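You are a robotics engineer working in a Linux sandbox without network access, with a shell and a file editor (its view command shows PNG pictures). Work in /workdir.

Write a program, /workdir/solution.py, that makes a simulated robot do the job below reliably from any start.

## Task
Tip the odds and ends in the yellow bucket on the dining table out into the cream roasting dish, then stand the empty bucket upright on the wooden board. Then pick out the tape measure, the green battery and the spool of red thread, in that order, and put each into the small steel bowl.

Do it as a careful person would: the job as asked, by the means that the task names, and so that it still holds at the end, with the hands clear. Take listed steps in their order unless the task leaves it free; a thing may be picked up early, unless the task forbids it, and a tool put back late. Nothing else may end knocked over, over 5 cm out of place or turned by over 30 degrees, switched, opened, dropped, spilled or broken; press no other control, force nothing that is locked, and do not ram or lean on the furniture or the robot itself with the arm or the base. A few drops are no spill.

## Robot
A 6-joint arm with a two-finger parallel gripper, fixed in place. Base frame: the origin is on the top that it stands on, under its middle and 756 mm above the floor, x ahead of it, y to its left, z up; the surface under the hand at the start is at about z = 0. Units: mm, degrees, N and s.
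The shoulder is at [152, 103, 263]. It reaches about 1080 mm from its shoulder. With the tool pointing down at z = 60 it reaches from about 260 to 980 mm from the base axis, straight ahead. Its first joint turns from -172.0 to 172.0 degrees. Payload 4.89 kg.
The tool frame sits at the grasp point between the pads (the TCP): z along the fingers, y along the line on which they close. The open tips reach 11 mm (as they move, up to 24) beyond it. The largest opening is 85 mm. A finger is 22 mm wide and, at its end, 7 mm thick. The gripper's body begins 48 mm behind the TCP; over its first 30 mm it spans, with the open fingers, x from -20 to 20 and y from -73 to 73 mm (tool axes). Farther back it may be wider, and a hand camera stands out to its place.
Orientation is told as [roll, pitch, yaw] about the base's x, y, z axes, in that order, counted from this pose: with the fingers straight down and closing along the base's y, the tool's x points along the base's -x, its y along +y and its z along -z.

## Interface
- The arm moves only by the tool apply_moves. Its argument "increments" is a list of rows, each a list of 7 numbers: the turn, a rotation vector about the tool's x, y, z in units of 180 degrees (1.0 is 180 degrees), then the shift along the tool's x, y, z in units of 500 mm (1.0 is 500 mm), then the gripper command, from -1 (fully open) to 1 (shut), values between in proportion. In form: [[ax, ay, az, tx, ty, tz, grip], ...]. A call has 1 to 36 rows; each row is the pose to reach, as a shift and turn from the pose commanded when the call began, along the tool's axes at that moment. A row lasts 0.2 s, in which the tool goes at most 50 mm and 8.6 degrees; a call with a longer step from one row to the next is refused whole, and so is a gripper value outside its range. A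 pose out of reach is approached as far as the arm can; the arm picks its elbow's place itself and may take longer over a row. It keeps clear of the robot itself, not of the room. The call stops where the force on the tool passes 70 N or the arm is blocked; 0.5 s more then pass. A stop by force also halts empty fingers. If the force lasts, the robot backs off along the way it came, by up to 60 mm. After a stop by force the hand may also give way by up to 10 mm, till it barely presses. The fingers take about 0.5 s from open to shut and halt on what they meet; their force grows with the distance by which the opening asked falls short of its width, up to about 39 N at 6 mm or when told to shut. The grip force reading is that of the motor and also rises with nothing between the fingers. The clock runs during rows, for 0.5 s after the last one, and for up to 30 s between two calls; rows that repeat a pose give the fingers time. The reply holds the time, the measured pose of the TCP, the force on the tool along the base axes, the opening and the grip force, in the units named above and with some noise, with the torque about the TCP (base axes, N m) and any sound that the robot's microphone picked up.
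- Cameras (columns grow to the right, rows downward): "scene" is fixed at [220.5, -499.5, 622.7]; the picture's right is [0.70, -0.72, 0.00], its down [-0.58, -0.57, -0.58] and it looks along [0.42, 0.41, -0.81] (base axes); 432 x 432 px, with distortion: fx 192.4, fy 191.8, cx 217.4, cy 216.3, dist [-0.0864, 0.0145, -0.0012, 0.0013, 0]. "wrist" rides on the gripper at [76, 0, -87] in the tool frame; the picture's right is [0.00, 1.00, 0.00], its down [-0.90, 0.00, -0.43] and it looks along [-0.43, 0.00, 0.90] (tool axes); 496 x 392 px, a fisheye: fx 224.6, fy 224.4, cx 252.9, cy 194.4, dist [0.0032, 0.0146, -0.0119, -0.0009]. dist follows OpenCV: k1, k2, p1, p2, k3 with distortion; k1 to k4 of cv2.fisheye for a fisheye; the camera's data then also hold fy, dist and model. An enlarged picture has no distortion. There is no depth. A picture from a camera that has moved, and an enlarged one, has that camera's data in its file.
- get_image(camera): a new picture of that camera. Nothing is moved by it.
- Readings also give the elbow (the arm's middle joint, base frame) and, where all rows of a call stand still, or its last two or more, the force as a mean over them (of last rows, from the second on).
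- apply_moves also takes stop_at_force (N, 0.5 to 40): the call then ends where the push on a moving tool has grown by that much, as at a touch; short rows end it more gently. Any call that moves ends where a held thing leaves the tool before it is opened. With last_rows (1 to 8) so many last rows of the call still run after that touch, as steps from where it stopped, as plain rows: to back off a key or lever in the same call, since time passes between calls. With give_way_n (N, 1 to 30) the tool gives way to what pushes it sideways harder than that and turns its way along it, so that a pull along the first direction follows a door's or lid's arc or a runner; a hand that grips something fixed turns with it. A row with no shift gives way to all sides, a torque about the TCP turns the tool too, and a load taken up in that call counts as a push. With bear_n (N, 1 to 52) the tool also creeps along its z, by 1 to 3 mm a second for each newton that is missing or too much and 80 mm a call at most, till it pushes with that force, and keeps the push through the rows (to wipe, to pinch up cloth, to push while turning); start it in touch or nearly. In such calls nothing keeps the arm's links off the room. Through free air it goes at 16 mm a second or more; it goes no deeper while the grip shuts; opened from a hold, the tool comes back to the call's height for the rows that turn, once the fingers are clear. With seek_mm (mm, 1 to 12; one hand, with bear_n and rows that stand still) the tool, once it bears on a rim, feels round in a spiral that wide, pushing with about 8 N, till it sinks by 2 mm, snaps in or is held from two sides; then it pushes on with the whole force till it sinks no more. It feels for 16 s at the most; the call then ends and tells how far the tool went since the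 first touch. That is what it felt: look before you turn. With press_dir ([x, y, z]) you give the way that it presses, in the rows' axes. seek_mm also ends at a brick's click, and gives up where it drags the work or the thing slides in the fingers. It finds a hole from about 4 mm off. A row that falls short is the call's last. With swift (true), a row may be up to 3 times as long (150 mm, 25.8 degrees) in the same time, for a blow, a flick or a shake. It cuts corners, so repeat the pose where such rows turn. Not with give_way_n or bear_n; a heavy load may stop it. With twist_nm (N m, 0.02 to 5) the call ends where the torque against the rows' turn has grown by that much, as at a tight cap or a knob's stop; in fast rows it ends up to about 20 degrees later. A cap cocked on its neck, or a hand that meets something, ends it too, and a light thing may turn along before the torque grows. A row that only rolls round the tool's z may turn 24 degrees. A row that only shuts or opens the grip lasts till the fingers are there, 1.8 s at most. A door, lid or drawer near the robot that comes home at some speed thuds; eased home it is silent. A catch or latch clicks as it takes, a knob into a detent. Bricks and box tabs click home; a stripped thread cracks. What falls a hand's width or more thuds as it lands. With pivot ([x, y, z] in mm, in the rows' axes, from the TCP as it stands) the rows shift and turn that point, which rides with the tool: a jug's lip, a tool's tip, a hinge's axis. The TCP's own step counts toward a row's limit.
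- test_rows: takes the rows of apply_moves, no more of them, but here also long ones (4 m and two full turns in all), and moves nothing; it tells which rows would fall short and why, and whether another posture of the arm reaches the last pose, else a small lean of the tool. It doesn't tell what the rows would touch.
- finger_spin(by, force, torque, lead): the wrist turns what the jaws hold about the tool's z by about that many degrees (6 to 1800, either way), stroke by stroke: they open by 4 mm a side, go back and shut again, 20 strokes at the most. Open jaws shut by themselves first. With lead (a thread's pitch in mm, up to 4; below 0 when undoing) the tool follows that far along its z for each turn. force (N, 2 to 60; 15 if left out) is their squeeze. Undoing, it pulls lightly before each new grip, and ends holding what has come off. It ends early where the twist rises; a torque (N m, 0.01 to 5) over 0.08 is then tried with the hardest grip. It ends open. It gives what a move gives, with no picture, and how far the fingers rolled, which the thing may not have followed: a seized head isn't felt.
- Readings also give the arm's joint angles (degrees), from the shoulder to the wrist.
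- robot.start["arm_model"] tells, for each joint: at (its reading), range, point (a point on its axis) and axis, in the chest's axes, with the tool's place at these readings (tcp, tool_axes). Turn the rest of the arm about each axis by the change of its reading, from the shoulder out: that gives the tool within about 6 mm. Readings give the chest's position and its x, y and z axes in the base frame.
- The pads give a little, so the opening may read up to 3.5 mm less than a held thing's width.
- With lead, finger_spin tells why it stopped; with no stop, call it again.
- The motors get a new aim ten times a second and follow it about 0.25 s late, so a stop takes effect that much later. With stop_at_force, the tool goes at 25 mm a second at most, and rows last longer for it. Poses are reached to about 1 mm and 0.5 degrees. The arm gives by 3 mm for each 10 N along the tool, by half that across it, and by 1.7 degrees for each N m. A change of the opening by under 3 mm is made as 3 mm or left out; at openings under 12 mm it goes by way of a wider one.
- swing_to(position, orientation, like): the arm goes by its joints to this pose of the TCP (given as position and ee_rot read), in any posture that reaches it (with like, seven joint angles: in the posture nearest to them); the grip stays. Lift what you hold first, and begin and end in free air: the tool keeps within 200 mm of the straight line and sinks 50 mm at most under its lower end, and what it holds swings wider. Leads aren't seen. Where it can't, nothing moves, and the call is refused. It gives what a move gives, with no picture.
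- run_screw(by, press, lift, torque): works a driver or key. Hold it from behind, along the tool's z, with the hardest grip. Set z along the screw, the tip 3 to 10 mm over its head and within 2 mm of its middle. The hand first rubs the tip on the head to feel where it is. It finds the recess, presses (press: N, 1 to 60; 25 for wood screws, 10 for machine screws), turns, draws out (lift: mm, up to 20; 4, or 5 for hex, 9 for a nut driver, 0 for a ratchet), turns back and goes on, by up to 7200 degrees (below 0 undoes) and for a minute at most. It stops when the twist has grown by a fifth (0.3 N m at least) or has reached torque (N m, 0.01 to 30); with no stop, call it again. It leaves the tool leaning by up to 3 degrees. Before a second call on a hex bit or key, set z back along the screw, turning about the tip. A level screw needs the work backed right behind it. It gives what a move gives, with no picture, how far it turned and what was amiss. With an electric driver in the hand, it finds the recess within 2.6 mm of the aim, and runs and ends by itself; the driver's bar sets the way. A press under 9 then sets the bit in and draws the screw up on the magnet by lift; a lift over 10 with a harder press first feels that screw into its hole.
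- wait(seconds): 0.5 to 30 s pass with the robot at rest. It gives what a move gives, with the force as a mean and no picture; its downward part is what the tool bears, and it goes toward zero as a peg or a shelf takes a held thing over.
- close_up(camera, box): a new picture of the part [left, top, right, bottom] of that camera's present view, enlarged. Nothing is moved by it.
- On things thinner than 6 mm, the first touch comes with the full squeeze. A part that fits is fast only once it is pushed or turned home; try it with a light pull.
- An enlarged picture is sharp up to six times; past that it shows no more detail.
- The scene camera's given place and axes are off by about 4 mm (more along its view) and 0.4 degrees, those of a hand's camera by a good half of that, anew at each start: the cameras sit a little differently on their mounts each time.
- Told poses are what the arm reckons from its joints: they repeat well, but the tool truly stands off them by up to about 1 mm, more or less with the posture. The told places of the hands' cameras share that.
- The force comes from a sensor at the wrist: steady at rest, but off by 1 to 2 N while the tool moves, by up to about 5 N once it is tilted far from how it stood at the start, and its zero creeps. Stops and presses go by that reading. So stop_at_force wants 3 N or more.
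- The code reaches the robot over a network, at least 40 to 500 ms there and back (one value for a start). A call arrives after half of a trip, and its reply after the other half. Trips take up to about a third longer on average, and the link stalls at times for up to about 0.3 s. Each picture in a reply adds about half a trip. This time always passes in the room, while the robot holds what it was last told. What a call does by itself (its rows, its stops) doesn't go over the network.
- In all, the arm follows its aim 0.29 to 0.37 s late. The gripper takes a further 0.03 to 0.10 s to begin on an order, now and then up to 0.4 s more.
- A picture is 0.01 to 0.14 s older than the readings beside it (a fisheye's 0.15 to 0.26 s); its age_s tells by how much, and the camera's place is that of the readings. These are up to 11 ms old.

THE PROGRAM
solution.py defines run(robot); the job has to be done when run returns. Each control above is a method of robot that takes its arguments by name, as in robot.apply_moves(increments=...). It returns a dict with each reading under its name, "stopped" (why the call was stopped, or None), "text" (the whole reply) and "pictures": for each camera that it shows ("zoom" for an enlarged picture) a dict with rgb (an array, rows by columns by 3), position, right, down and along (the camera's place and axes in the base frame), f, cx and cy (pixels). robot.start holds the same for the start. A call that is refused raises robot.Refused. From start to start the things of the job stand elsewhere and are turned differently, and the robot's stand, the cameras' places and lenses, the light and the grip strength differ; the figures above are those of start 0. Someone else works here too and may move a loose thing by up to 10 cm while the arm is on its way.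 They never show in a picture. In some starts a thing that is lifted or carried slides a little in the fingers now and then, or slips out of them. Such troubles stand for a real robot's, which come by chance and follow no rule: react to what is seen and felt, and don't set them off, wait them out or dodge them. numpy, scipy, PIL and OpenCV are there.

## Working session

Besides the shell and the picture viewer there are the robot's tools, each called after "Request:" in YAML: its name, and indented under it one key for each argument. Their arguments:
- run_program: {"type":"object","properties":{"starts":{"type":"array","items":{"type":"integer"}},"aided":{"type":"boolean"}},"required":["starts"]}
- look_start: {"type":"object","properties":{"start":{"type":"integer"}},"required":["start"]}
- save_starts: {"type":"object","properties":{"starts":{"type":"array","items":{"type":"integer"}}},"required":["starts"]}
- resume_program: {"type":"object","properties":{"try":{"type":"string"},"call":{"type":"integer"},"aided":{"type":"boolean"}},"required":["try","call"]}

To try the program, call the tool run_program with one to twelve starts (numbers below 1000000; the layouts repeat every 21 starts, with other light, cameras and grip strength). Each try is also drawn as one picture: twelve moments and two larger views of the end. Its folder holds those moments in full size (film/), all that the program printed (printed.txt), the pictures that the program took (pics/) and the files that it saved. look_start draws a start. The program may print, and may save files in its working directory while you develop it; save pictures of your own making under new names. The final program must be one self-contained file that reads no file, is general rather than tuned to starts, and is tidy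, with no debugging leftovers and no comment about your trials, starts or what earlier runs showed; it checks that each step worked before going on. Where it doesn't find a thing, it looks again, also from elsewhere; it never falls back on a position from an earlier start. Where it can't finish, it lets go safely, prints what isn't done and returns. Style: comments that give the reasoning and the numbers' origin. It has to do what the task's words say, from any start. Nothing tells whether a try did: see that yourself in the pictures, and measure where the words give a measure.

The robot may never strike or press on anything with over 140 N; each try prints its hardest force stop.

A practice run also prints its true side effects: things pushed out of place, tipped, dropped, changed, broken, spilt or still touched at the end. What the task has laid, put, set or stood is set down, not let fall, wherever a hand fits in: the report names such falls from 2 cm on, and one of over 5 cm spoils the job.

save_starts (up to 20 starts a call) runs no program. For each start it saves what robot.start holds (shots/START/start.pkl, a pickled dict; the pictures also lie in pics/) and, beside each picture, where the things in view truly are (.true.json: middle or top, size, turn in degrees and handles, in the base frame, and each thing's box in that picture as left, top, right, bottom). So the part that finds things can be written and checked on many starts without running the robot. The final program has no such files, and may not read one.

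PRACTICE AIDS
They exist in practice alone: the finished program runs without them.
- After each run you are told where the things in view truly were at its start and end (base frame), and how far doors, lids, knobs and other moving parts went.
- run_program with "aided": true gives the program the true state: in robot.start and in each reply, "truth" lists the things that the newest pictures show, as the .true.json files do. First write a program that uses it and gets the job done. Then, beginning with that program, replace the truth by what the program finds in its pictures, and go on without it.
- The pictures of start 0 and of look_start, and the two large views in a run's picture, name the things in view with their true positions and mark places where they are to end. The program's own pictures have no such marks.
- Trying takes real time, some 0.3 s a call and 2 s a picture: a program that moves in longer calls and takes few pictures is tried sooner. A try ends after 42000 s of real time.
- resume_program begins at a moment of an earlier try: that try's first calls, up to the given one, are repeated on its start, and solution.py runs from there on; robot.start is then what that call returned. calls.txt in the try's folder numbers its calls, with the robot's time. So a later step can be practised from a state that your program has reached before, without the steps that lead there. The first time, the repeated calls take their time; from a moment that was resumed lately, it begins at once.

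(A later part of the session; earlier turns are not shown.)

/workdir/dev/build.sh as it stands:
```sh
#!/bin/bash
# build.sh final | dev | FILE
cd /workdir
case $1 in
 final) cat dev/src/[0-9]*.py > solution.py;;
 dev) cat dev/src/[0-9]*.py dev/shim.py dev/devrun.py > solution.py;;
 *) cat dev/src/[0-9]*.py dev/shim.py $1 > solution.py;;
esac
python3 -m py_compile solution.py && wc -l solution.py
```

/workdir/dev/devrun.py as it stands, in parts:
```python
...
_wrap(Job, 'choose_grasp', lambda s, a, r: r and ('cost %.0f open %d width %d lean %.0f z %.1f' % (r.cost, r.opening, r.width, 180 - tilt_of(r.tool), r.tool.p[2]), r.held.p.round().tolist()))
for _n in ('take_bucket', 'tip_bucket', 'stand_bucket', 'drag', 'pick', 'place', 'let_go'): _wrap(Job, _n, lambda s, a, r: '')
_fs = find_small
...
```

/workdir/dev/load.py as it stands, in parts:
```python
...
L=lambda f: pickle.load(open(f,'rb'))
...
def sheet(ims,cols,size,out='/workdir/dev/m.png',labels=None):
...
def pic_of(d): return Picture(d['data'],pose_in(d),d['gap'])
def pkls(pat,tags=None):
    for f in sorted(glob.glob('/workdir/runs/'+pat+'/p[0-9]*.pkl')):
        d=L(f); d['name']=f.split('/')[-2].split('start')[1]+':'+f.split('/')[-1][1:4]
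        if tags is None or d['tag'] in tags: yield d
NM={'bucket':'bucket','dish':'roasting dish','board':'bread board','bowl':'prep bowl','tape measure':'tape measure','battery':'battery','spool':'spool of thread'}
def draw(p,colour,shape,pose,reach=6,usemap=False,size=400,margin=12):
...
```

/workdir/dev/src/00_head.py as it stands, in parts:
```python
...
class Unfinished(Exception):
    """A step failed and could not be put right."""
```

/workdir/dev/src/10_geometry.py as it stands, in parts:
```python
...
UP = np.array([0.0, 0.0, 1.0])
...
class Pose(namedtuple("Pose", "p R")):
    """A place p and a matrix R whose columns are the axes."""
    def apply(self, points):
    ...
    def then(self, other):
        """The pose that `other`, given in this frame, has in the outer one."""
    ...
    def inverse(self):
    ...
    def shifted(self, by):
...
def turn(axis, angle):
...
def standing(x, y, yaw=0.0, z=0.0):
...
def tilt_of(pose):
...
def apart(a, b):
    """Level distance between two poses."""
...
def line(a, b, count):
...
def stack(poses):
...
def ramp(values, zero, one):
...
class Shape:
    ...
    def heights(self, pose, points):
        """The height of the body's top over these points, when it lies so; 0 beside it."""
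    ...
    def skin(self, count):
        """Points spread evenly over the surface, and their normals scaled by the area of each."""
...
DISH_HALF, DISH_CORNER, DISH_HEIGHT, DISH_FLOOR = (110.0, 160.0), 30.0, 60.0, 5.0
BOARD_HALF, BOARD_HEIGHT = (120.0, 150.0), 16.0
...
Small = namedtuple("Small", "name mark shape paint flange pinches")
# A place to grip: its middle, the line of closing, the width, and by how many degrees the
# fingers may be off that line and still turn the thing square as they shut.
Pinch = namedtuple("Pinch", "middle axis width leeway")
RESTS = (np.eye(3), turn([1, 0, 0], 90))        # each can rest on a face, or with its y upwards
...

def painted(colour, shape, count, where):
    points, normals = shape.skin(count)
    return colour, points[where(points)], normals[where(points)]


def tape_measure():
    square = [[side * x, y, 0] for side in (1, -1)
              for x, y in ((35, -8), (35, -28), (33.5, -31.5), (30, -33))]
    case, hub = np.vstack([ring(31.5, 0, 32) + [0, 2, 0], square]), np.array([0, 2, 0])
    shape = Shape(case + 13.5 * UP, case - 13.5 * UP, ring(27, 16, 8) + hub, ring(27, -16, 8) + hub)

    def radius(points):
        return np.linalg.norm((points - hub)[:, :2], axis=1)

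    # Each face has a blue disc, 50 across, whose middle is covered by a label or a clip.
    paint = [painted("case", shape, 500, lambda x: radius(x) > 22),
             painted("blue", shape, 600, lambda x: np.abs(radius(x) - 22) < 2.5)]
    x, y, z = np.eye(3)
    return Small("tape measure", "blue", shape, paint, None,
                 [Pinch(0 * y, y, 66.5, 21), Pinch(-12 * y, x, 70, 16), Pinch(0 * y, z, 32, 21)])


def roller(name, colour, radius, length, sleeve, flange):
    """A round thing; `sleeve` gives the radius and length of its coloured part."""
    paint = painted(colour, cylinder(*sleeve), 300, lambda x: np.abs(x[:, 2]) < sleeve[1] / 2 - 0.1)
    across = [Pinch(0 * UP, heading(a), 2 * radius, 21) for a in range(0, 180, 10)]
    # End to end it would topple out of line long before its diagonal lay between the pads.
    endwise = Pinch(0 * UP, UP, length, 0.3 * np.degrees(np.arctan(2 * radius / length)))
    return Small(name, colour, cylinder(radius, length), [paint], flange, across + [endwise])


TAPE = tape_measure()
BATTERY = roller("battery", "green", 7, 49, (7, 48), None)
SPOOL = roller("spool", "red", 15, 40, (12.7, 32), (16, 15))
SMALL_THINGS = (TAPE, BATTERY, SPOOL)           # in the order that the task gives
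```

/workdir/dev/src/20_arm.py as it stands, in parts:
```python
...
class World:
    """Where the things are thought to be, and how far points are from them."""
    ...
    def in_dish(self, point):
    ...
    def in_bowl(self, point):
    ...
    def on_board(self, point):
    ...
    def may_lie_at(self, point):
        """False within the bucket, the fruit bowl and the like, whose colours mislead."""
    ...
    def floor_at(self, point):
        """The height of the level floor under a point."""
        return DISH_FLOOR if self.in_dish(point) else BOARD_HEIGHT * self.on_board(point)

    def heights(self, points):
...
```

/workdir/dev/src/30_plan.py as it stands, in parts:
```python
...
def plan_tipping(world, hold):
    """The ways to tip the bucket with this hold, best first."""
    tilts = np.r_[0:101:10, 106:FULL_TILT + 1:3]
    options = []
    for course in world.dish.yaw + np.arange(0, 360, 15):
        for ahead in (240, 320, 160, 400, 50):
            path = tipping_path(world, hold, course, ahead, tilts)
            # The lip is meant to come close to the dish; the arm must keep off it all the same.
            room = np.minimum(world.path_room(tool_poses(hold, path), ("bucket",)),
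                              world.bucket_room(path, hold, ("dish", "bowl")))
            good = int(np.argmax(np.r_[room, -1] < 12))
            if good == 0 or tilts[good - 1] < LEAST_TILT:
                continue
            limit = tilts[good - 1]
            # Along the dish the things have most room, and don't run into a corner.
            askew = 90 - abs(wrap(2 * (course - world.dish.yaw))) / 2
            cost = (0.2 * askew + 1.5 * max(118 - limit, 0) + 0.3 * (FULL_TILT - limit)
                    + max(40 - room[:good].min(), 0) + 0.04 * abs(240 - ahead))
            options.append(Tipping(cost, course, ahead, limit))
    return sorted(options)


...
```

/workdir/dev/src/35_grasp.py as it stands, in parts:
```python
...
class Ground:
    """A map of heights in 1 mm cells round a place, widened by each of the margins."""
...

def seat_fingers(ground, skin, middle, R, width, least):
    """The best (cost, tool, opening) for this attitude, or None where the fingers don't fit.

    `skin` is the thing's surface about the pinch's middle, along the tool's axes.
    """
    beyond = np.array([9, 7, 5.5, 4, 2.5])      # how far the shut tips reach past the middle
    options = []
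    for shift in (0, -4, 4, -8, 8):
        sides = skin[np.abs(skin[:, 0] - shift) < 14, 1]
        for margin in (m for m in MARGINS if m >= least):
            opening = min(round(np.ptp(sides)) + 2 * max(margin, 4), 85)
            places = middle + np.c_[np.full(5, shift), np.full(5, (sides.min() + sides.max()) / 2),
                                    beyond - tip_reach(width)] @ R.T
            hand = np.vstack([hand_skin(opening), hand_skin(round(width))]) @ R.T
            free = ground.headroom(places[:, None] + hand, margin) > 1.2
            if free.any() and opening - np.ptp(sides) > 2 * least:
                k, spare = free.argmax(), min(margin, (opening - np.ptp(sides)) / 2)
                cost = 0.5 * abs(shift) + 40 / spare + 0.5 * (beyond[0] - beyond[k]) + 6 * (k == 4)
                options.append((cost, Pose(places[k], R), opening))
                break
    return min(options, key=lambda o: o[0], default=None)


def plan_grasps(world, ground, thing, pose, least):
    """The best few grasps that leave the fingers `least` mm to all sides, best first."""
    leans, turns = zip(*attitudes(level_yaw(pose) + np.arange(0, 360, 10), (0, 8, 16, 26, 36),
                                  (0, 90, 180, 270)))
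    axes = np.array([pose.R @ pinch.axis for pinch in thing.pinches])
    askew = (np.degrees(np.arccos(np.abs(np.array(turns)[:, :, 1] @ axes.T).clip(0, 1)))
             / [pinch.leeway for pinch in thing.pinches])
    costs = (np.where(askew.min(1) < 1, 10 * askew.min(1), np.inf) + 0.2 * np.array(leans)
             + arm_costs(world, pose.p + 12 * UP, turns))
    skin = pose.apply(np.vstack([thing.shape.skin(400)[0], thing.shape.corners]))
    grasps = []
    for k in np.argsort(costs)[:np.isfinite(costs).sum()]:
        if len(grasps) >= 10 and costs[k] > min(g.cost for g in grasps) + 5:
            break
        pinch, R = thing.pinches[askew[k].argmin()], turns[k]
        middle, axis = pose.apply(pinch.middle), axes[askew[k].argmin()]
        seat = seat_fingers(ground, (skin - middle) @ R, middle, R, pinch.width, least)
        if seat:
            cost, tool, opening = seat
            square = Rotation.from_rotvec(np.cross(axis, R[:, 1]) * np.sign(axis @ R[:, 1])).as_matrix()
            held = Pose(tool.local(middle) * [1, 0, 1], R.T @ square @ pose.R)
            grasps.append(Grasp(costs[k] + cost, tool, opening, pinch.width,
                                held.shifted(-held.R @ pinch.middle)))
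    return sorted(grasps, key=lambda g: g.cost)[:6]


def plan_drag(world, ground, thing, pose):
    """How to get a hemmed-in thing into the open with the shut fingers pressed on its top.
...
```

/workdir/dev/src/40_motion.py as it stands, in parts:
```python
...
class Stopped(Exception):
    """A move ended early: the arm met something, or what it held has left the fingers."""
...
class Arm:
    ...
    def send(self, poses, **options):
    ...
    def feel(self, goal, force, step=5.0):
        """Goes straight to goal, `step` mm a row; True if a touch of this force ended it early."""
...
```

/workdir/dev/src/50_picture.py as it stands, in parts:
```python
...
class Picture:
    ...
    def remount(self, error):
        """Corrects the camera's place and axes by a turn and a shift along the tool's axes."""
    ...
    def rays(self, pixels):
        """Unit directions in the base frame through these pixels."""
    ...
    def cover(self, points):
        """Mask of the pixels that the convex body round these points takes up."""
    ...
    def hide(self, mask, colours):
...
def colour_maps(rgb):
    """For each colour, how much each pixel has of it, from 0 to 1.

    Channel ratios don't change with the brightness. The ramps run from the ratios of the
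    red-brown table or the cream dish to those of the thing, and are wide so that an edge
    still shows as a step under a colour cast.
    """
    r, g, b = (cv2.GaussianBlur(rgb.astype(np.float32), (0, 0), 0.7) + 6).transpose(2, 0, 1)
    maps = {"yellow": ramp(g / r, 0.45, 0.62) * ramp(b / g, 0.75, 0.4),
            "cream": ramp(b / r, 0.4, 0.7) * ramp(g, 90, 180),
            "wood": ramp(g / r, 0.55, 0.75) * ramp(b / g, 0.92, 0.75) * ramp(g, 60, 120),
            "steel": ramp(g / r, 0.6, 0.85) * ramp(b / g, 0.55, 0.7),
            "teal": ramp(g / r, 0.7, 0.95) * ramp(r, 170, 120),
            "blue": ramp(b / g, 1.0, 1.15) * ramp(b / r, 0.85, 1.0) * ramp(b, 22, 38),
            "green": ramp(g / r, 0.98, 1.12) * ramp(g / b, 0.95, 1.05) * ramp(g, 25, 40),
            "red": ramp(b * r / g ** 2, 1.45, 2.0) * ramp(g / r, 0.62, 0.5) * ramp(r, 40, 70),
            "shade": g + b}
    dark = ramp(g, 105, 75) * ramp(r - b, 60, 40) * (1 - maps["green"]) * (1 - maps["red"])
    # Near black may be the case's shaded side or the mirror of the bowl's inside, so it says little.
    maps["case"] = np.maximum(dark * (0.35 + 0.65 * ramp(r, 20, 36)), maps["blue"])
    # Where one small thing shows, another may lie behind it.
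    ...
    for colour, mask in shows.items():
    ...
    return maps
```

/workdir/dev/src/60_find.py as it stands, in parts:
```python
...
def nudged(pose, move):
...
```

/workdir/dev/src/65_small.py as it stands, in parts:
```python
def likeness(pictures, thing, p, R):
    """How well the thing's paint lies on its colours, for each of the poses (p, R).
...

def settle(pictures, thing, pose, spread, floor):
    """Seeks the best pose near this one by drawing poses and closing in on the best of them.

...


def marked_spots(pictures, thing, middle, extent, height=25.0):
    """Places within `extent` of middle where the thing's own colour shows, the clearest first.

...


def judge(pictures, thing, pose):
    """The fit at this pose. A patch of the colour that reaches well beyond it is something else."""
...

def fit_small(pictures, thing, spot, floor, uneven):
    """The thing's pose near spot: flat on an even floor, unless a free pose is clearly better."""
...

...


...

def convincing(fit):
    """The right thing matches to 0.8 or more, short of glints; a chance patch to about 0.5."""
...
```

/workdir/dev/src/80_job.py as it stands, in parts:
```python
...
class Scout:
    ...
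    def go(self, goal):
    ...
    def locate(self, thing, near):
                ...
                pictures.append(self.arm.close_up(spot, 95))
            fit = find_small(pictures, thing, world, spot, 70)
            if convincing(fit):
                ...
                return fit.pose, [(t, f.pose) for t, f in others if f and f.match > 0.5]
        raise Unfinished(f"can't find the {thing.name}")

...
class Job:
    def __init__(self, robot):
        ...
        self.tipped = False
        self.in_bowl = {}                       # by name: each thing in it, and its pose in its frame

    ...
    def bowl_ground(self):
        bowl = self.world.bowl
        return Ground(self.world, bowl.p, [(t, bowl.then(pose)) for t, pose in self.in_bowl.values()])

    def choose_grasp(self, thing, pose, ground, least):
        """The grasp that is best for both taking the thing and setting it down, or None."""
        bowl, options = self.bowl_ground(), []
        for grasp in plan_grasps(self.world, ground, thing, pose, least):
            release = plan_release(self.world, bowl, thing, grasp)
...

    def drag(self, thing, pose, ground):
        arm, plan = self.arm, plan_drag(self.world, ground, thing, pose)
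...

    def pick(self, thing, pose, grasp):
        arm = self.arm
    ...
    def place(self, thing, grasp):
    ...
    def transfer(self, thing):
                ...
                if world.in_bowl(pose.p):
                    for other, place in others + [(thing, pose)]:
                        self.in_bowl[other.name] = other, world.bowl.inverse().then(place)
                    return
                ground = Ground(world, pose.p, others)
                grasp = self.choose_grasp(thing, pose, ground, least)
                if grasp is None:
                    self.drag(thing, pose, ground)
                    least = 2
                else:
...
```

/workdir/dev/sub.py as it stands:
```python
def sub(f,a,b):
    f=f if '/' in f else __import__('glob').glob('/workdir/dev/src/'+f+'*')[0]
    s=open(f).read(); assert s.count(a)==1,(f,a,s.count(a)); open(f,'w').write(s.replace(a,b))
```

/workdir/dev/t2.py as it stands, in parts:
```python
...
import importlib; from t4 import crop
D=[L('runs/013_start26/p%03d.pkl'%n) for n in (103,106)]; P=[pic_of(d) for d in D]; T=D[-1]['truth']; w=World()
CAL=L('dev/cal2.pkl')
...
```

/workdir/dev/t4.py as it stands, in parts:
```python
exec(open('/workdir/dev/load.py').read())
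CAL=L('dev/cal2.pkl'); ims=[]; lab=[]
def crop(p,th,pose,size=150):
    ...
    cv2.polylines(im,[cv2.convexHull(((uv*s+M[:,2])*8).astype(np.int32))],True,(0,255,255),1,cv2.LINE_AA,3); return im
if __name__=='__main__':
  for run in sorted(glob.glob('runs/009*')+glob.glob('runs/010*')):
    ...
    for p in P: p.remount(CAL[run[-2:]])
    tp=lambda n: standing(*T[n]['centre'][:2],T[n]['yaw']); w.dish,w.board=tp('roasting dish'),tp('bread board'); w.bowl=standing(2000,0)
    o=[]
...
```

View /workdir/dev/m.png

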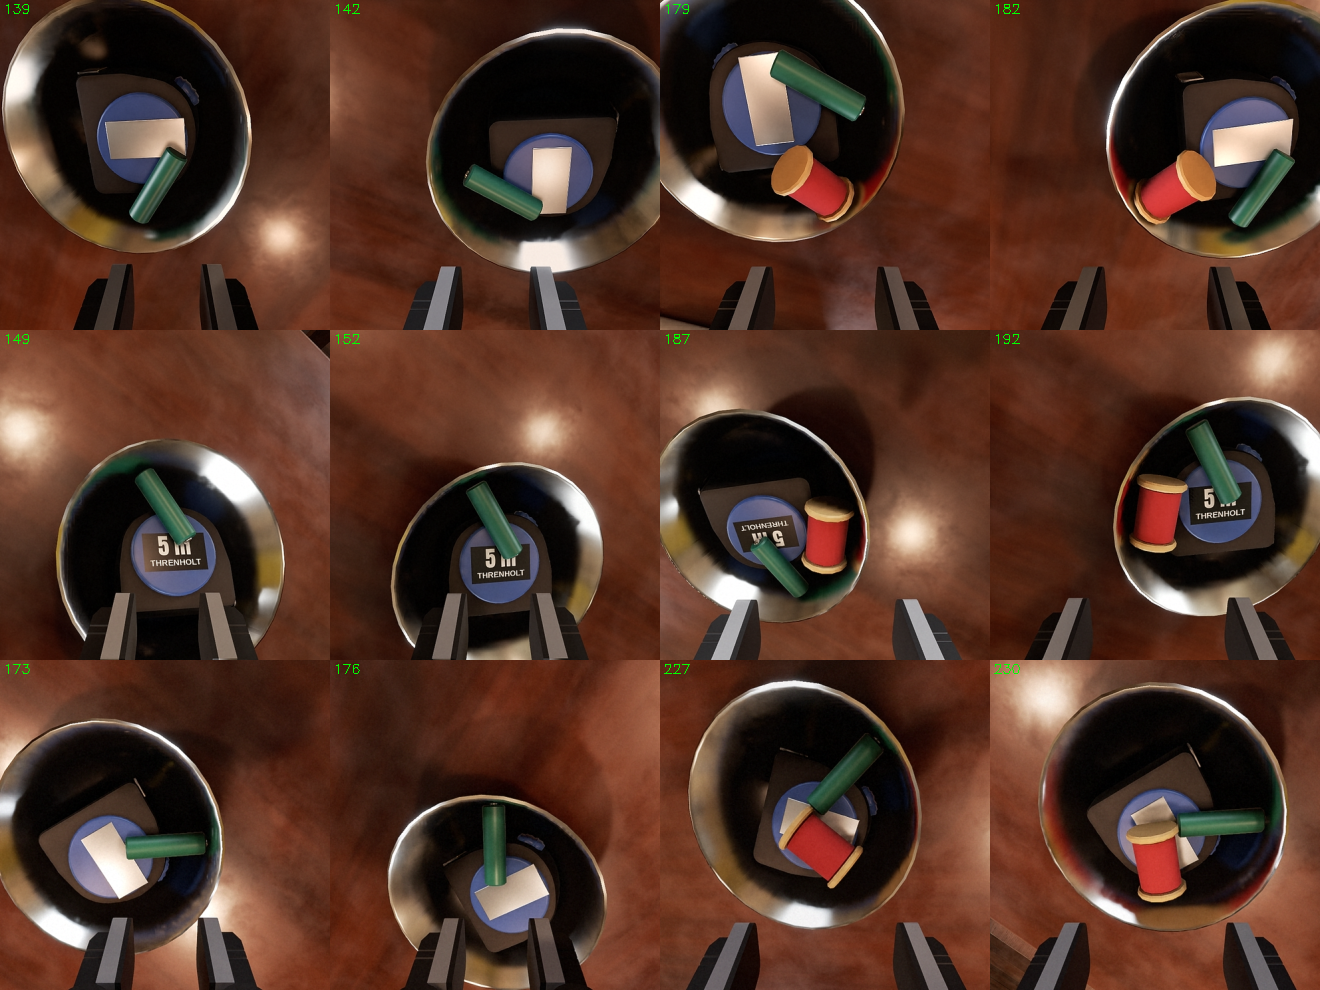

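```bash
cd /workdir; grep -E "find_small" runs/014_start10/log.txt | cut -c1-120 | sed -n 12,18p
python3 - <<'E'
exec(open('dev/sub.py').read())
s=open('dev/src/65_small.py').read()
a=s.index('def settle('); b=s.index('def marked_spots(')
s=s[:a]+'''def settle(pictures, thing, pose, spread, floor=-np.inf):
    """Seeks the best pose near this one by drawing poses and closing in on the best of them.

    `spread` is the first draw's, in degrees about and mm along the base's axes. No part of
    the thing may be more than 5 mm (the error of the camera's place) below the floor.
    """
    draws = np.random.default_rng(0)
    middle, scatter = np.zeros(6), np.diag(np.array(spread) * np.repeat([np.pi / 180, 1], 3))
    for _ in range(12):
        moves = middle + draws.standard_normal((80, 6)) @ scatter
        R = Rotation.from_rotvec(moves[:, :3]).as_matrix() @ pose.R
        lowest = pose.p[2] + moves[:, 5] + (R[:, 2] @ thing.shape.corners.T).min(1)
        moves[:, 5] += np.maximum(floor - 5 - lowest, 0)
        best = moves[np.argsort(-likeness(pictures, thing, pose.p + moves[:, 3:], R)[0])[:14]]
        # The scatter is taken about the old middle, so that it stays wide while that still moves.
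        spans, ways = np.linalg.eigh((best - middle).T @ (best - middle) / len(best))
        middle, scatter = best.mean(0), (ways * np.sqrt(spans.clip(0))).T
    return nudged(pose, middle)


'''+s[b:]
a=s.index('def fit_small('); b=s.index('def convincing(')
s=s[:a]+'''def fit_small(pictures, thing, spot, floor):
    """The thing's pose near spot: flat on the floor, unless a free pose is clearly better."""
    def gains(poses):
        return likeness(pictures, thing, *stack(poses))[0]

    offsets = np.array([[x, y, 0] for x in range(-18, 19, 9) for y in range(-18, 19, 9)])
    flat = []
    # The spool is nearly as thick as it is long, so each half of the turns gets its own try.
    for rest, yaws in ((RESTS[0], range(0, 360, 30)), (RESTS[1], (0, 30, 60, 180, 210, 240)),
                       (RESTS[1], (90, 120, 150, 270, 300, 330))):
        height = floor - (thing.shape.corners @ rest[2]).min()
        seeds = [Pose(np.r_[spot[:2], height] + by, turn(UP, yaw) @ rest)
                 for yaw in yaws for by in offsets]
        flat.append(settle(pictures, thing, seeds[gains(seeds).argmax()], (0, 0, 15, 6, 6, 0)))
    free = []
    for pose in flat:
        lifted = [pose.shifted(UP * z) for z in (0, 12, 24, 36)]
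        free.append(settle(pictures, thing, lifted[gains(lifted).argmax()], (20, 20, 20, 6, 6, 10), floor))
    return judge(pictures, thing, (flat + free)[np.argmax(np.r_[gains(flat), 0.85 * gains(free)])])


def find_small(pictures, thing, world, middle, extent):
    """The best fit of a small thing within `extent` of middle, however poor; None without a trace."""
    spots = [s for s in marked_spots(pictures, thing, middle, extent) if world.may_lie_at(s)]
    fits = [fit_small(pictures, thing, s, world.floor_at(s)) for s in spots[:3]]
    return max(fits, key=lambda f: (2 * f.match - 1) * f.seen, default=None)


def find_all_small(pictures, world, middle, extent):
    """The fits of the small things there, by name. Each may hide a part of a smaller one."""
    fits = {}
    for thing in (TAPE, SPOOL, BATTERY):
        fit = find_small(pictures, thing, world, middle, extent)
        if fit and fit.match > 0.55:
            fits[thing.name] = fit
            for picture in pictures:
                covered = picture.cover(fit.pose.apply(1.05 * thing.shape.corners))
                for mark in (SPOOL.mark, BATTERY.mark):
                    picture.hide(covered & ~(picture.maps[mark] > 0.5), [mark])
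    return fits


'''+s[b:]
open('dev/src/65_small.py','w').write(s)
sub('20','''        """The height of the level floor under a point."""
        return DISH_FLOOR if self.in_dish(point) else BOARD_HEIGHT * self.on_board(point)
''','''        """The height of the level floor under a point; in the bowl, where it is 70 across."""
        return (DISH_FLOOR * self.in_dish(point) + BOARD_HEIGHT * self.on_board(point)
                + 11.0 * self.in_bowl(point))
''')
E
cat > dev/t6.py <<'E'
exec(open('/workdir/dev/load.py').read())
from t4 import crop
import re, multiprocessing as mp
def pairs(pats):
    for pat in pats:
        for run in sorted(glob.glob('/workdir/runs/'+pat)):
            log=open(run+'/log.txt').read(); ns=[int(x) for x in re.findall(r'^(\d+) close_up',log,re.M)]
            for a,b in zip(ns[::2],ns[1::2]): yield run,a,b
def mount(run):
    f=run+'/mount.pkl'
    try: return L(f)
    except Exception:
        m=re.search(r'>> survey .*\[([^\[\]]*)\]\) cpu',open(run+'/log.txt').read()); return np.array(eval(m.group(1)))/np.repeat([57.3,1],3)
def one(x):
    run,a,b=x; D=[L(run+'/p%03d.pkl'%n) for n in (a,b)]; P=[pic_of(d) for d in D]; T=D[-1]['truth']; w=World()
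    for p in P: p.remount(mount(run))
    tp=lambda n: standing(*T[n]['centre'][:2],T[n]['yaw']); w.dish,w.board,w.bowl=tp('roasting dish'),tp('bread board'),tp('prep bowl')
    r=P[0].rays(np.array(P[0].rgb.shape[:2])/2); spot=P[0].place+r*(25-P[0].place[2])/r[2]
    F=find_all_small(P,w,spot,110); o=[]; ims=[]
    for th in SMALL_THINGS:
        f=F.get(th.name); tr=T[NM[th.name]]; near=np.hypot(*(spot-tr['centre'])[:2])<80
        if f is None:
            if near: o.append(th.name[:3]+' MISSED')
            continue
        e=f.pose.p-tr['centre']; bad=np.abs(e).max()>4.5 or not convincing(f)
        o.append('%s%s %s m%.2f s%.2f t%.0f'%('*' if bad else '',th.name[:3],e.round().astype(int),f.match,f.seen,tilt_of(f.pose)))
        if bad: ims.append((crop(P[1],th,f.pose),run.split('start')[1]+':%d'%a))
    return '%s:%d %s '%(run.split('start')[1],a,'B' if w.in_bowl(spot) else 'D' if w.in_dish(spot) else 'T')+' | '.join(o),ims
if __name__=='__main__':
    X=list(pairs([a for a in sys.argv[1:] if a!='all']))
    with mp.Pool(mp.cpu_count()) as pool: R=pool.map(one,X)
    for r,_ in R:
        if 'all' in sys.argv or '*' in r or 'MISS' in r: print(r)
    print(len(R),'pairs'); I=sum((i for _,i in R),[])
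    if I: sheet([i for i,_ in I],9,150,labels=[l for _,l in I])
E
nproc; time OMP_NUM_THREADS=1 python3 dev/t6.py '014*' all
```

```text
  find_small tape measure None
  find_small spool None
  find_small battery ([967.0, -113.0, 43.0], np.float64(0.96), np.float64(0.99))
  find_small tape measure ([922.0, -178.0, 40.0], np.float64(0.89), np.float64(1.0))
  find_small spool None
  find_small spool ([572.0, -498.0, 20.0], np.float64(0.97), np.float64(0.98))
  find_small tape measure None
2
1:80 D tap [-2 -2  0] m0.96 s1.00 t0 | bat [-1 -1  0] m0.93 s0.88 t90 | spo [ 0 -2  0] m0.99 s0.77 t90
1:107 B *tap [-6 -1 20] m0.87 s1.00 t129
1:120 D bat [-1 -2  0] m0.94 s0.97 t90 | spo [-1 -2  0] m0.97 s0.96 t90
1:149 B *tap [ 1  2 16] m0.83 s0.90 t90 | bat [ 2 -2 -2] m0.97 s0.98 t73
1:158 D spo [-1 -1  0] m0.96 s0.96 t90
1:187 B *tap [-1 -2 16] m0.88 s0.89 t90 | bat [ 0 -1  1] m0.99 s0.97 t80 | spo [0 0 1] m0.95 s0.96 t92
10:72 D tap [0 0 0] m0.95 s1.00 t0 | spo [-1  0  0] m0.97 s0.99 t90
10:103 B *tap [-1 -1  7] m0.91 s1.00 t9
10:112 D bat [0 1 0] m0.95 s0.92 t90 | spo [0 0 0] m0.96 s0.99 t90
10:146 T bat [0 0 0] m0.97 s0.93 t90
10:173 B *tap [-1 -1  7] m0.88 s0.90 t19 | bat [2 0 0] m0.96 s0.97 t103
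10:182 D spo [0 0 0] m0.96 s0.99 t90
10:227 B *tap [ 1  0 11] m0.79 s0.88 t16 | bat [1 0 2] m0.94 s0.94 t100 | spo [-1 -1  1] m0.99 s0.92 t90
26:74 D tap [-1  1  0] m0.95 s1.00 t0 | bat [-2  0  0] m0.98 s0.73 t90 | spo [-1  0  0] m0.98 s0.97 t90
26:101 B tap [0 0 0] m0.90 s1.00 t0
26:112 D bat [-1  0  0] m0.97 s0.94 t90 | spo [-1  0  0] m0.98 s0.97 t90
26:139 B tap [0 1 0] m0.83 s0.94 t0 | bat [-2  0  0] m0.99 s0.98 t87
26:150 D spo [-1 -1  0] m0.98 s0.97 t90
26:179 B tap [-1  1  0] m0.77 s0.92 t0 | bat [-1 -1  2] m0.97 s0.96 t87 | *spo [  2 -10  -8] m0.91 s0.89 t91
3:92 D tap [-1 -1  0] m0.94 s1.00 t0 | *bat [18  6  0] m0.88 s0.27 t90 | *spo [ 4  2 -6] m0.93 s0.88 t90
3:119 B tap [ 3  1 -1] m0.87 s1.00 t0
3:128 D bat [0 1 0] m0.89 s0.50 t90 | *spo [ 1  0 -6] m0.93 s0.96 t90
3:143 D bat [0 1 0] m0.96 s0.48 t90 | spo [-1  0 -1] m0.98 s0.98 t112
3:158 D bat [0 1 0] m0.96 s0.47 t90 | spo [ 0  0 -1] m0.98 s0.99 t108
3:176 D bat [0 1 0] m0.95 s0.47 t90 | spo [ 1  0 -1] m0.98 s0.98 t108
3:191 D bat [0 2 0] m0.93 s0.49 t90 | spo [-3  0 -1] m0.98 s0.98 t62
3:206 D bat [0 0 0] m0.98 s0.44 t90 | spo [ 1  0 -2] m0.99 s0.97 t107
3:221 D bat [0 1 0] m0.93 s0.48 t90 | spo [ 0  0 -1] m0.98 s0.99 t109
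3:236 D bat [0 1 0] m0.95 s0.47 t90 | spo [ 0  0 -2] m0.98 s0.99 t106
29 pairs
real	0m25.619s
user	0m48.734s
sys	0m0.687s
```

View /workdir/dev/m.png

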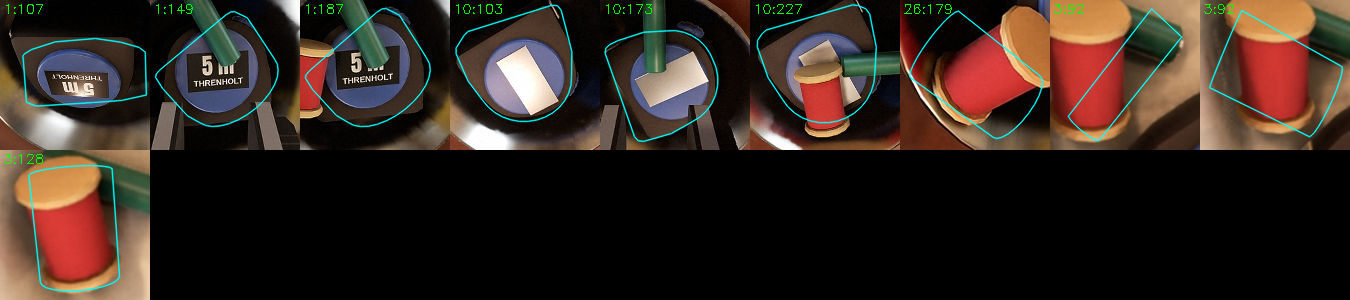

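```bash
cd /workdir; python3 - <<'E'
exec(open('dev/sub.py').read())
sub('10','''def painted(colour, shape, count, where):
    points, normals = shape.skin(count)
    return colour, points[where(points)], normals[where(points)]''','''def painted(colour, shape, count, where, weight=1.0):
    points, normals = shape.skin(count)
    return colour, points[where(points)], weight * normals[where(points)]''')
sub('10','''    # Each face has a blue disc, 50 across, whose middle is covered by a label or a clip.
''','''    # Each face has a blue disc, 50 across, whose middle is covered by a label or a clip. The
    # blue counts fourfold, as the dark case is easily confused with shadows.
''')
sub('10','''painted("blue", shape, 600, lambda x: np.abs(radius(x) - 22) < 2.5)]''','''painted("blue", shape, 900, lambda x: np.abs(radius(x) - 22) < 2.5, 4.0)]''')
sub('50','(0.35 + 0.65 * ramp(r, 20, 36))','(0.45 + 0.55 * ramp(r, 20, 36))')
sub('65','0.85 * gains(free)','0.92 * gains(free)')
E
time OMP_NUM_THREADS=1 python3 dev/t6.py '014*' all | sed 's/ s[01]\.[0-9]*//g'
```

```text
1:80 D tap [-2  0  0] m0.97 t0 | bat [-1 -2  0] m0.94 t90 | spo [ 0 -2  0] m0.99 t90
1:107 B *tap [-2 -1  5] m0.90 t17
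1:120 D bat [-1 -2  0] m0.94 t90 | spo [-1 -2  0] m0.97 t90
1:149 B *tap [-2 -1  7] m0.88 t21 | bat [-1  0  1] m0.97 t76
1:158 D spo [-1 -1  1] m0.99 t91
1:187 B tap [-1 -2  4] m0.83 t19 | bat [ 0 -2  1] m0.98 t81 | spo [ 0 -1  1] m0.95 t91
10:72 D *tap [-2  0  5] m0.91 t8 | spo [-1  0  0] m0.97 t90
10:103 B *tap [-2 -1  6] m0.88 t6
10:112 D bat [0 1 0] m0.95 t90 | spo [0 0 0] m0.96 t90
10:146 T bat [0 0 0] m0.97 t90
10:173 B *tap [ 0 -2  5] m0.83 t11 | bat [4 0 1] m0.97 t108
10:182 D spo [0 0 0] m0.96 t90
10:227 B *tap [0 0 8] m0.70 t14 | bat [1 0 2] m0.93 t98 | spo [ 0  0 -1] m0.99 t87
26:74 D *tap [-3 -1  7] m0.90 t13 | bat [-2  0  0] m0.99 t90 | spo [-1  0  0] m0.98 t90
26:101 B tap [0 0 4] m0.88 t8
26:112 D bat [-1  0  0] m0.97 t90 | spo [-1  0  0] m0.98 t90
26:139 B *tap [-2 -2  5] m0.78 t1 | bat [-2  0  0] m0.98 t86
26:150 D spo [-1 -1  0] m0.98 t90
26:179 B tap [-2  1  0] m0.74 t0 | bat [-1 -1  1] m0.97 t85 | *spo [  1 -11 -10] m0.88 t84
3:92 D tap [4 0 0] m0.84 t0 | bat [0 0 0] m0.90 t90 | spo [ 1  1 -1] m0.92 t105
3:119 B *tap [1 1 5] m0.87 t6
3:128 D bat [0 1 0] m0.97 t90 | spo [ 0  0 -1] m0.98 t109
3:143 D bat [0 1 0] m0.96 t90 | spo [-1  0 -1] m0.98 t112
3:158 D bat [0 1 0] m0.96 t90 | spo [ 0  0 -1] m0.98 t108
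3:176 D bat [0 1 0] m0.95 t90 | spo [1 0 0] m0.97 t110
3:191 D bat [0 1 0] m0.93 t90 | spo [ 0  0 -1] m0.98 t112
3:206 D bat [0 0 0] m0.98 t90 | spo [ 0  0 -1] m0.98 t109
3:221 D bat [0 1 0] m0.93 t90 | spo [ 0  0 -1] m0.98 t109
3:236 D bat [0 1 0] m0.95 t90 | spo [ 0  0 -2] m0.98 t106
29 pairs
real	0m26.219s
user	0m49.071s
sys	0m0.571s
```

View /workdir/dev/m.png

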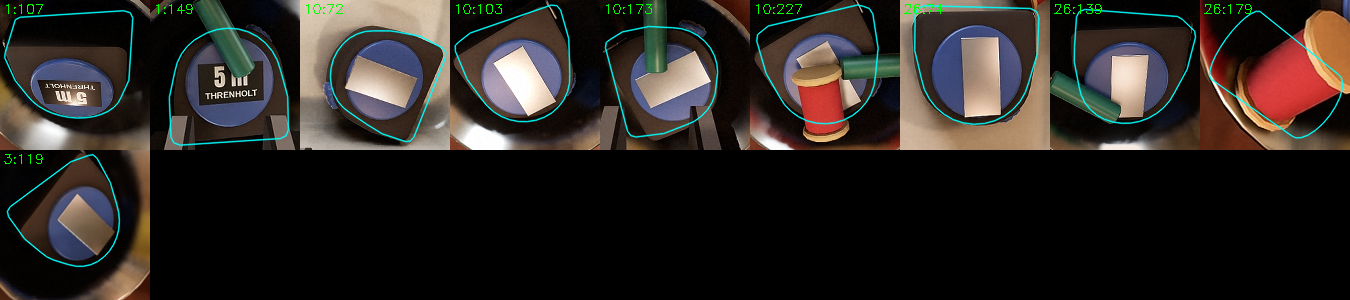

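```bash
cd /workdir; python3 - <<'E'
exec(open('dev/sub.py').read())
sub('10','''    # Each face has a blue disc, 50 across, whose middle is covered by a label or a clip. The
    # blue counts fourfold, as the dark case is easily confused with shadows.
''','''    # Each face has a blue disc, 50 across. It counts double, as the dark case resembles shadows.
''')
sub('10','''painted("case", shape, 500, lambda x: radius(x) > 22),''','''painted("case", shape, 500, lambda x: radius(x) > 25),''')
sub('10','''painted("blue", shape, 900, lambda x: np.abs(radius(x) - 22) < 2.5, 4.0)]''','''painted("blue", shape, 700, lambda x: radius(x) < 25, 2.0)]''')
sub('50','''    dark = ramp(g, 105, 75)''','''    # The clip or the label in the middle of the tape measure's disc is taken as part of it.
    for patch in cv2.findContours(np.uint8(maps["blue"] > 0.7), cv2.RETR_EXTERNAL,
                                  cv2.CHAIN_APPROX_SIMPLE)[0]:
        cv2.fillConvexPoly(maps["blue"], cv2.convexHull(patch), 1.0)
    dark = ramp(g, 105, 75)''')
sub('50','''    maps["case"] = np.maximum(dark * (0.45 + 0.55 * ramp(r, 20, 36)), maps["blue"])
    # Where one small thing shows, another may lie behind it.
    shows = {colour: maps[colour] > 0.5 for colour in ("case", "green", "red")}
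    for colour, mask in shows.items():
        maps[colour][np.any(list(shows.values()), axis=0) & ~mask] = np.nan
''','''    maps["case"] = np.maximum(dark * (0.45 + 0.55 * ramp(r, 20, 36)), maps["blue"])
    # Where one small thing shows, another may lie behind it.
    shows = np.any([maps[colour] > 0.5 for colour in ("case", "green", "red")], axis=0)
    rollers = (maps["green"] > 0.5) | (maps["red"] > 0.5)
    for colour, mask in (("case", rollers), ("blue", rollers), ("green", shows), ("red", shows)):
        maps[colour][mask & (maps[colour] <= 0.5)] = np.nan
''')
E
time OMP_NUM_THREADS=1 python3 dev/t6.py '014*' all | sed 's/ s[01]\.[0-9]*//g' | grep tap; python3 dev/t4.py z | cut -c1-220
```

```text
1:80 D tap [ 0 -3  0] m1.00 t0 | bat [-1 -2  0] m0.94 t90 | spo [ 0 -2  0] m0.99 t90
1:107 B *tap [-2  5 -2] m0.90 t0
1:149 B tap [ 3  3 -1] m0.95 t0 | bat [ 0 -2  0] m0.97 t76
1:187 B *tap [ 2 -1  6] m0.95 t20 | bat [ 0 -2  1] m0.98 t81 | spo [ 0 -1  0] m0.95 t91
10:72 D tap [-1  0  0] m0.99 t0 | spo [-1  0  0] m0.97 t90
10:103 B tap [ 0 -1 -1] m0.97 t0
10:173 B tap [-1 -2 -1] m0.91 t0 | bat [2 0 0] m0.96 t103
10:227 B tap [ 2 -2 -1] m0.86 t0 | bat [1 0 1] m0.95 t101 | spo [0 1 0] m0.99 t89
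26:74 D tap [-3 -1  0] m0.99 t0 | bat [-2  0  0] m0.99 t90 | spo [-1  0  0] m0.98 t90
26:101 B tap [-1 -2  0] m0.90 t0
26:139 B tap [-2 -2  0] m0.92 t0 | bat [-1 -1  0] m0.99 t93
26:179 B tap [-2  2  0] m0.89 t0 | bat [-2  0  1] m0.98 t86 | *spo [  1 -11 -10] m0.88 t84
3:92 D tap [0 1 0] m0.99 t0 | bat [0 0 0] m0.90 t90 | spo [ 1  1 -1] m0.92 t105
3:119 B tap [ 1  2 -1] m0.94 t0
t0 | [-0.6 -0.2  0. ] m1.00 s1.00 tilt0 1.8s | [ 0.1 -0.4  0.2] m0.88 s0.87 tilt91 0.4s | [-0.4  0.9  0. ] m0.96 s1.00 tilt90 0.5s
24 | [-0.7 -1.1  0. ] m0.96 s1.00 tilt0 0.9s | [ 0.4 -0.8  0. ] m0.92 s0.99 tilt90 0.4s | [ 0.2 -0.2  0. ] m0.97 s0.99 tilt90 0.5s
26 | [-1.   1.8  0. ] m1.00 s1.00 tilt0 1.7s | [-1.3  0.8  0. ] m0.96 s0.97 tilt90 0.4s | [0.  0.8 0. ] m0.98 s0.94 tilt90 0.4s
28 | [0.5 1.3 0. ] m1.00 s1.00 tilt0 1.7s | [0.2 0.7 0. ] m0.98 s0.97 tilt90 0.4s | [0.1 1.2 0. ] m0.97 s0.97 tilt90 0.4s
29 | [-1.6 -1.7  0. ] m1.00 s1.00 tilt0 1.7s | [-3.5 -0.3  5.8] m0.93 s0.97 tilt90 0.3s | [-1.1 -1.2  0. ] m0.99 s0.93 tilt90 0.3s
30 | [0. 1. 0.] m0.99 s1.00 tilt0 1.3s | [-1.7 -2.5  0. ] m0.92 s0.96 tilt90 0.3s | [0.5 1.1 0. ] m0.97 s0.96 tilt90 0.3s
31 | [-0.   0.3  0. ] m0.99 s1.00 tilt0 1.3s | [-0.6 -0.3  0. ] m0.92 s0.91 tilt90 0.3s | [0.8 0.5 0. ] m0.82 s1.00 tilt0 0.3s
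32 | [-0.6  0.5  0. ] m0.98 s1.00 tilt0 1.3s | [-0.8 -0.6  0. ] m0.96 s0.97 tilt90 0.3s | [-0.8 -0.2  0. ] m0.95 s0.99 tilt90 0.3s
real	0m26.241s
user	0m48.722s
sys	0m0.552s
```

```bash
cd /workdir; python3 - <<'E'
exec(open('dev/sub.py').read())
sub('65','''    return judge(pictures, thing, (flat + free)[np.argmax(np.r_[gains(flat), 0.92 * gains(free)])])
''','''    pose = (flat + free)[np.argmax(np.r_[gains(flat), 0.92 * gains(free)])]
    # Nothing here is under 14 mm thick, so a thing that seems half that high is on the floor.
    height = pose.apply(thing.shape.corners)[:, 2].min() - floor
    return judge(pictures, thing, pose)._replace(pose=pose.shifted(-UP * height * (height < 7)))
''')
sub('10','''# A place to grip: its middle, the line of closing, the width, and by how many degrees the
# fingers may be off that line and still turn the thing square as they shut.
Pinch = namedtuple("Pinch", "middle axis width leeway")''','''# A place to grip: its middle, the line of closing, the width, by how many degrees the fingers
# may be off that line and still turn the thing square as they shut, and how far off its middle.
Pinch = namedtuple("Pinch", "middle axis width leeway slide")''')
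sub('10','''[Pinch(0 * y, y, 66.5, 21), Pinch(-12 * y, x, 70, 16), Pinch(0 * y, z, 32, 21)])''','''[Pinch(0 * y, y, 66.5, 21, 8), Pinch(-12 * y, x, 70, 16, 8),
                  Pinch(0 * y, z, 32, 21, 13)])''')
sub('10','2 * radius, 21) for','2 * radius, 21, 17) for')
sub('10','0.3 * np.degrees(np.arctan(2 * radius / length)))','0.3 * np.degrees(np.arctan(2 * radius / length)), 8)')
sub('35','def seat_fingers(ground, skin, middle, R, width, least):','def seat_fingers(ground, skin, middle, R, pinch, least):')
sub('35','''    options = []
    for shift in (0, -4, 4, -8, 8):
''','''    width, slide, options = pinch.width, min(pinch.slide, 0.72 * skin[:, 0].max()), []
    for shift in (s for s in (0, -4, 4, -8, 8, -13, 13, -17, 17) if abs(s) <= slide):
''')
sub('35','middle, R, pinch.width, least)','middle, R, pinch, least)')
s=open('dev/src/80_job.py').read()
a=s.index('            fit = find_small(pictures, thing, world, spot, 70)'); b=s.index('        raise Unfinished(f"can\'t find the {thing.name}")')
s=s[:a]+'''            fits = find_all_small(pictures, world, spot, 110)
            fit = fits.pop(thing.name, None)
            if convincing(fit):
                return fit.pose, [(t, fits[t.name].pose) for t in SMALL_THINGS if t.name in fits]
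'''+s[b:]
a=s.index('    def drag(self'); b=s.index('    def pick(self')
s=s[:a]+'''    def make_room(self, things):
        """Drags the first of these (things with their poses) that can be got at into the open."""
        arm, plans = self.arm, []
        for k, (thing, pose) in enumerate(things):
            ground = Ground(self.world, pose.p, things[:k] + things[k + 1:])
            plans.append(plan_drag(self.world, ground, thing, pose))
        if not any(plans):
            raise Stopped(f"the {things[0][0].name} can't be got at")
        tool, stroke = next(filter(None, plans))
        arm.opening = 0
        self.scout.go(tool.shifted(UP * 70))
        if arm.feel(tool.shifted(-5 * UP), 4, 3.0):
            rows = line(arm.pose, arm.pose.shifted(stroke), 14)
            arm.send(rows + rows[-1:], bear_n=6, press_dir=(-UP @ arm.pose.R).tolist())
        arm.shift(UP * 70)

'''+s[b:]
open('dev/src/80_job.py','w').write(s)
sub('80','''                    for other, place in others + [(thing, pose)]:
                        self.in_bowl[other.name] = other, world.bowl.inverse().then(place)
                    return
                ground = Ground(world, pose.p, others)
                grasp = self.choose_grasp(thing, pose, ground, least)
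                if grasp is None:
                    self.drag(thing, pose, ground)
''','''                    self.in_bowl.append((thing, world.bowl.inverse().then(pose)))
                    return
                # What lies on the flat tape measure would ride along on it.
                riders = [(t, x) for t, x in others
                          if thing is TAPE and 0 < thing.shape.heights(pose, x.p) < x.p[2]]
                grasp = None if riders else self.choose_grasp(thing, pose, others, least)
                if grasp is None:
                    self.make_room(others[::-1] + [(thing, pose)] if riders else [(thing, pose)] + others)
''')
sub('80','''self.in_bowl = {}                       # by name: each thing in it, and its pose in its frame''','''self.in_bowl = []                       # the things in it, with their poses in its frame''')
sub('80','''for t, pose in self.in_bowl.values()])''','''for t, pose in self.in_bowl])''')
sub('80','''    def choose_grasp(self, thing, pose, ground, least):
        """The grasp that is best for both taking the thing and setting it down, or None."""
        bowl, options = self.bowl_ground(), []
''','''    def choose_grasp(self, thing, pose, others, least):
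        """The grasp that is best for both taking the thing and setting it down, or None."""
        ground, bowl, options = Ground(self.world, pose.p, others), self.bowl_ground(), []
''')
sub('80','''self.make_room(others[::-1] + [(thing, pose)] if riders else [(thing, pose)] + others)''','''self.make_room([(thing, pose)] + others, bool(riders))''')
sub('80','''    def make_room(self, things):
        """Drags the first of these (things with their poses) that can be got at into the open."""
        arm, plans = self.arm, []
        for k, (thing, pose) in enumerate(things):
''','''    def make_room(self, things):
        """Drags the first of these (things with their poses) that can be got at into the open."""
        arm, plans = self.arm, []
        for k, (thing, pose) in enumerate(things):
''')
sub('80','''                riders = [(t, x) for t, x in others
                          if thing is TAPE and 0 < thing.shape.heights(pose, x.p) < x.p[2]]
                grasp = None if riders else self.choose_grasp(thing, pose, others, least)
                if grasp is None:
                    self.make_room([(thing, pose)] + others, bool(riders))
''','''                laden = thing is TAPE and any(0 < thing.shape.heights(pose, x.p) < x.p[2] for _, x in others)
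                grasp = None if laden else self.choose_grasp(thing, pose, others, least)
                if grasp is None:
                    # The thing itself, unless something on it is higher; else a neighbour.
                    things = [(thing, pose)] + sorted(others, key=lambda o: apart(o[1], pose))
                    self.make_room(sorted(things, key=lambda o: -o[1].p[2] * laden))
''')
sub('dev/devrun.py',"'drag', 'pick'","'make_room', 'pick'")
E
dev/build.sh dev
```

```text
1952 solution.py
```

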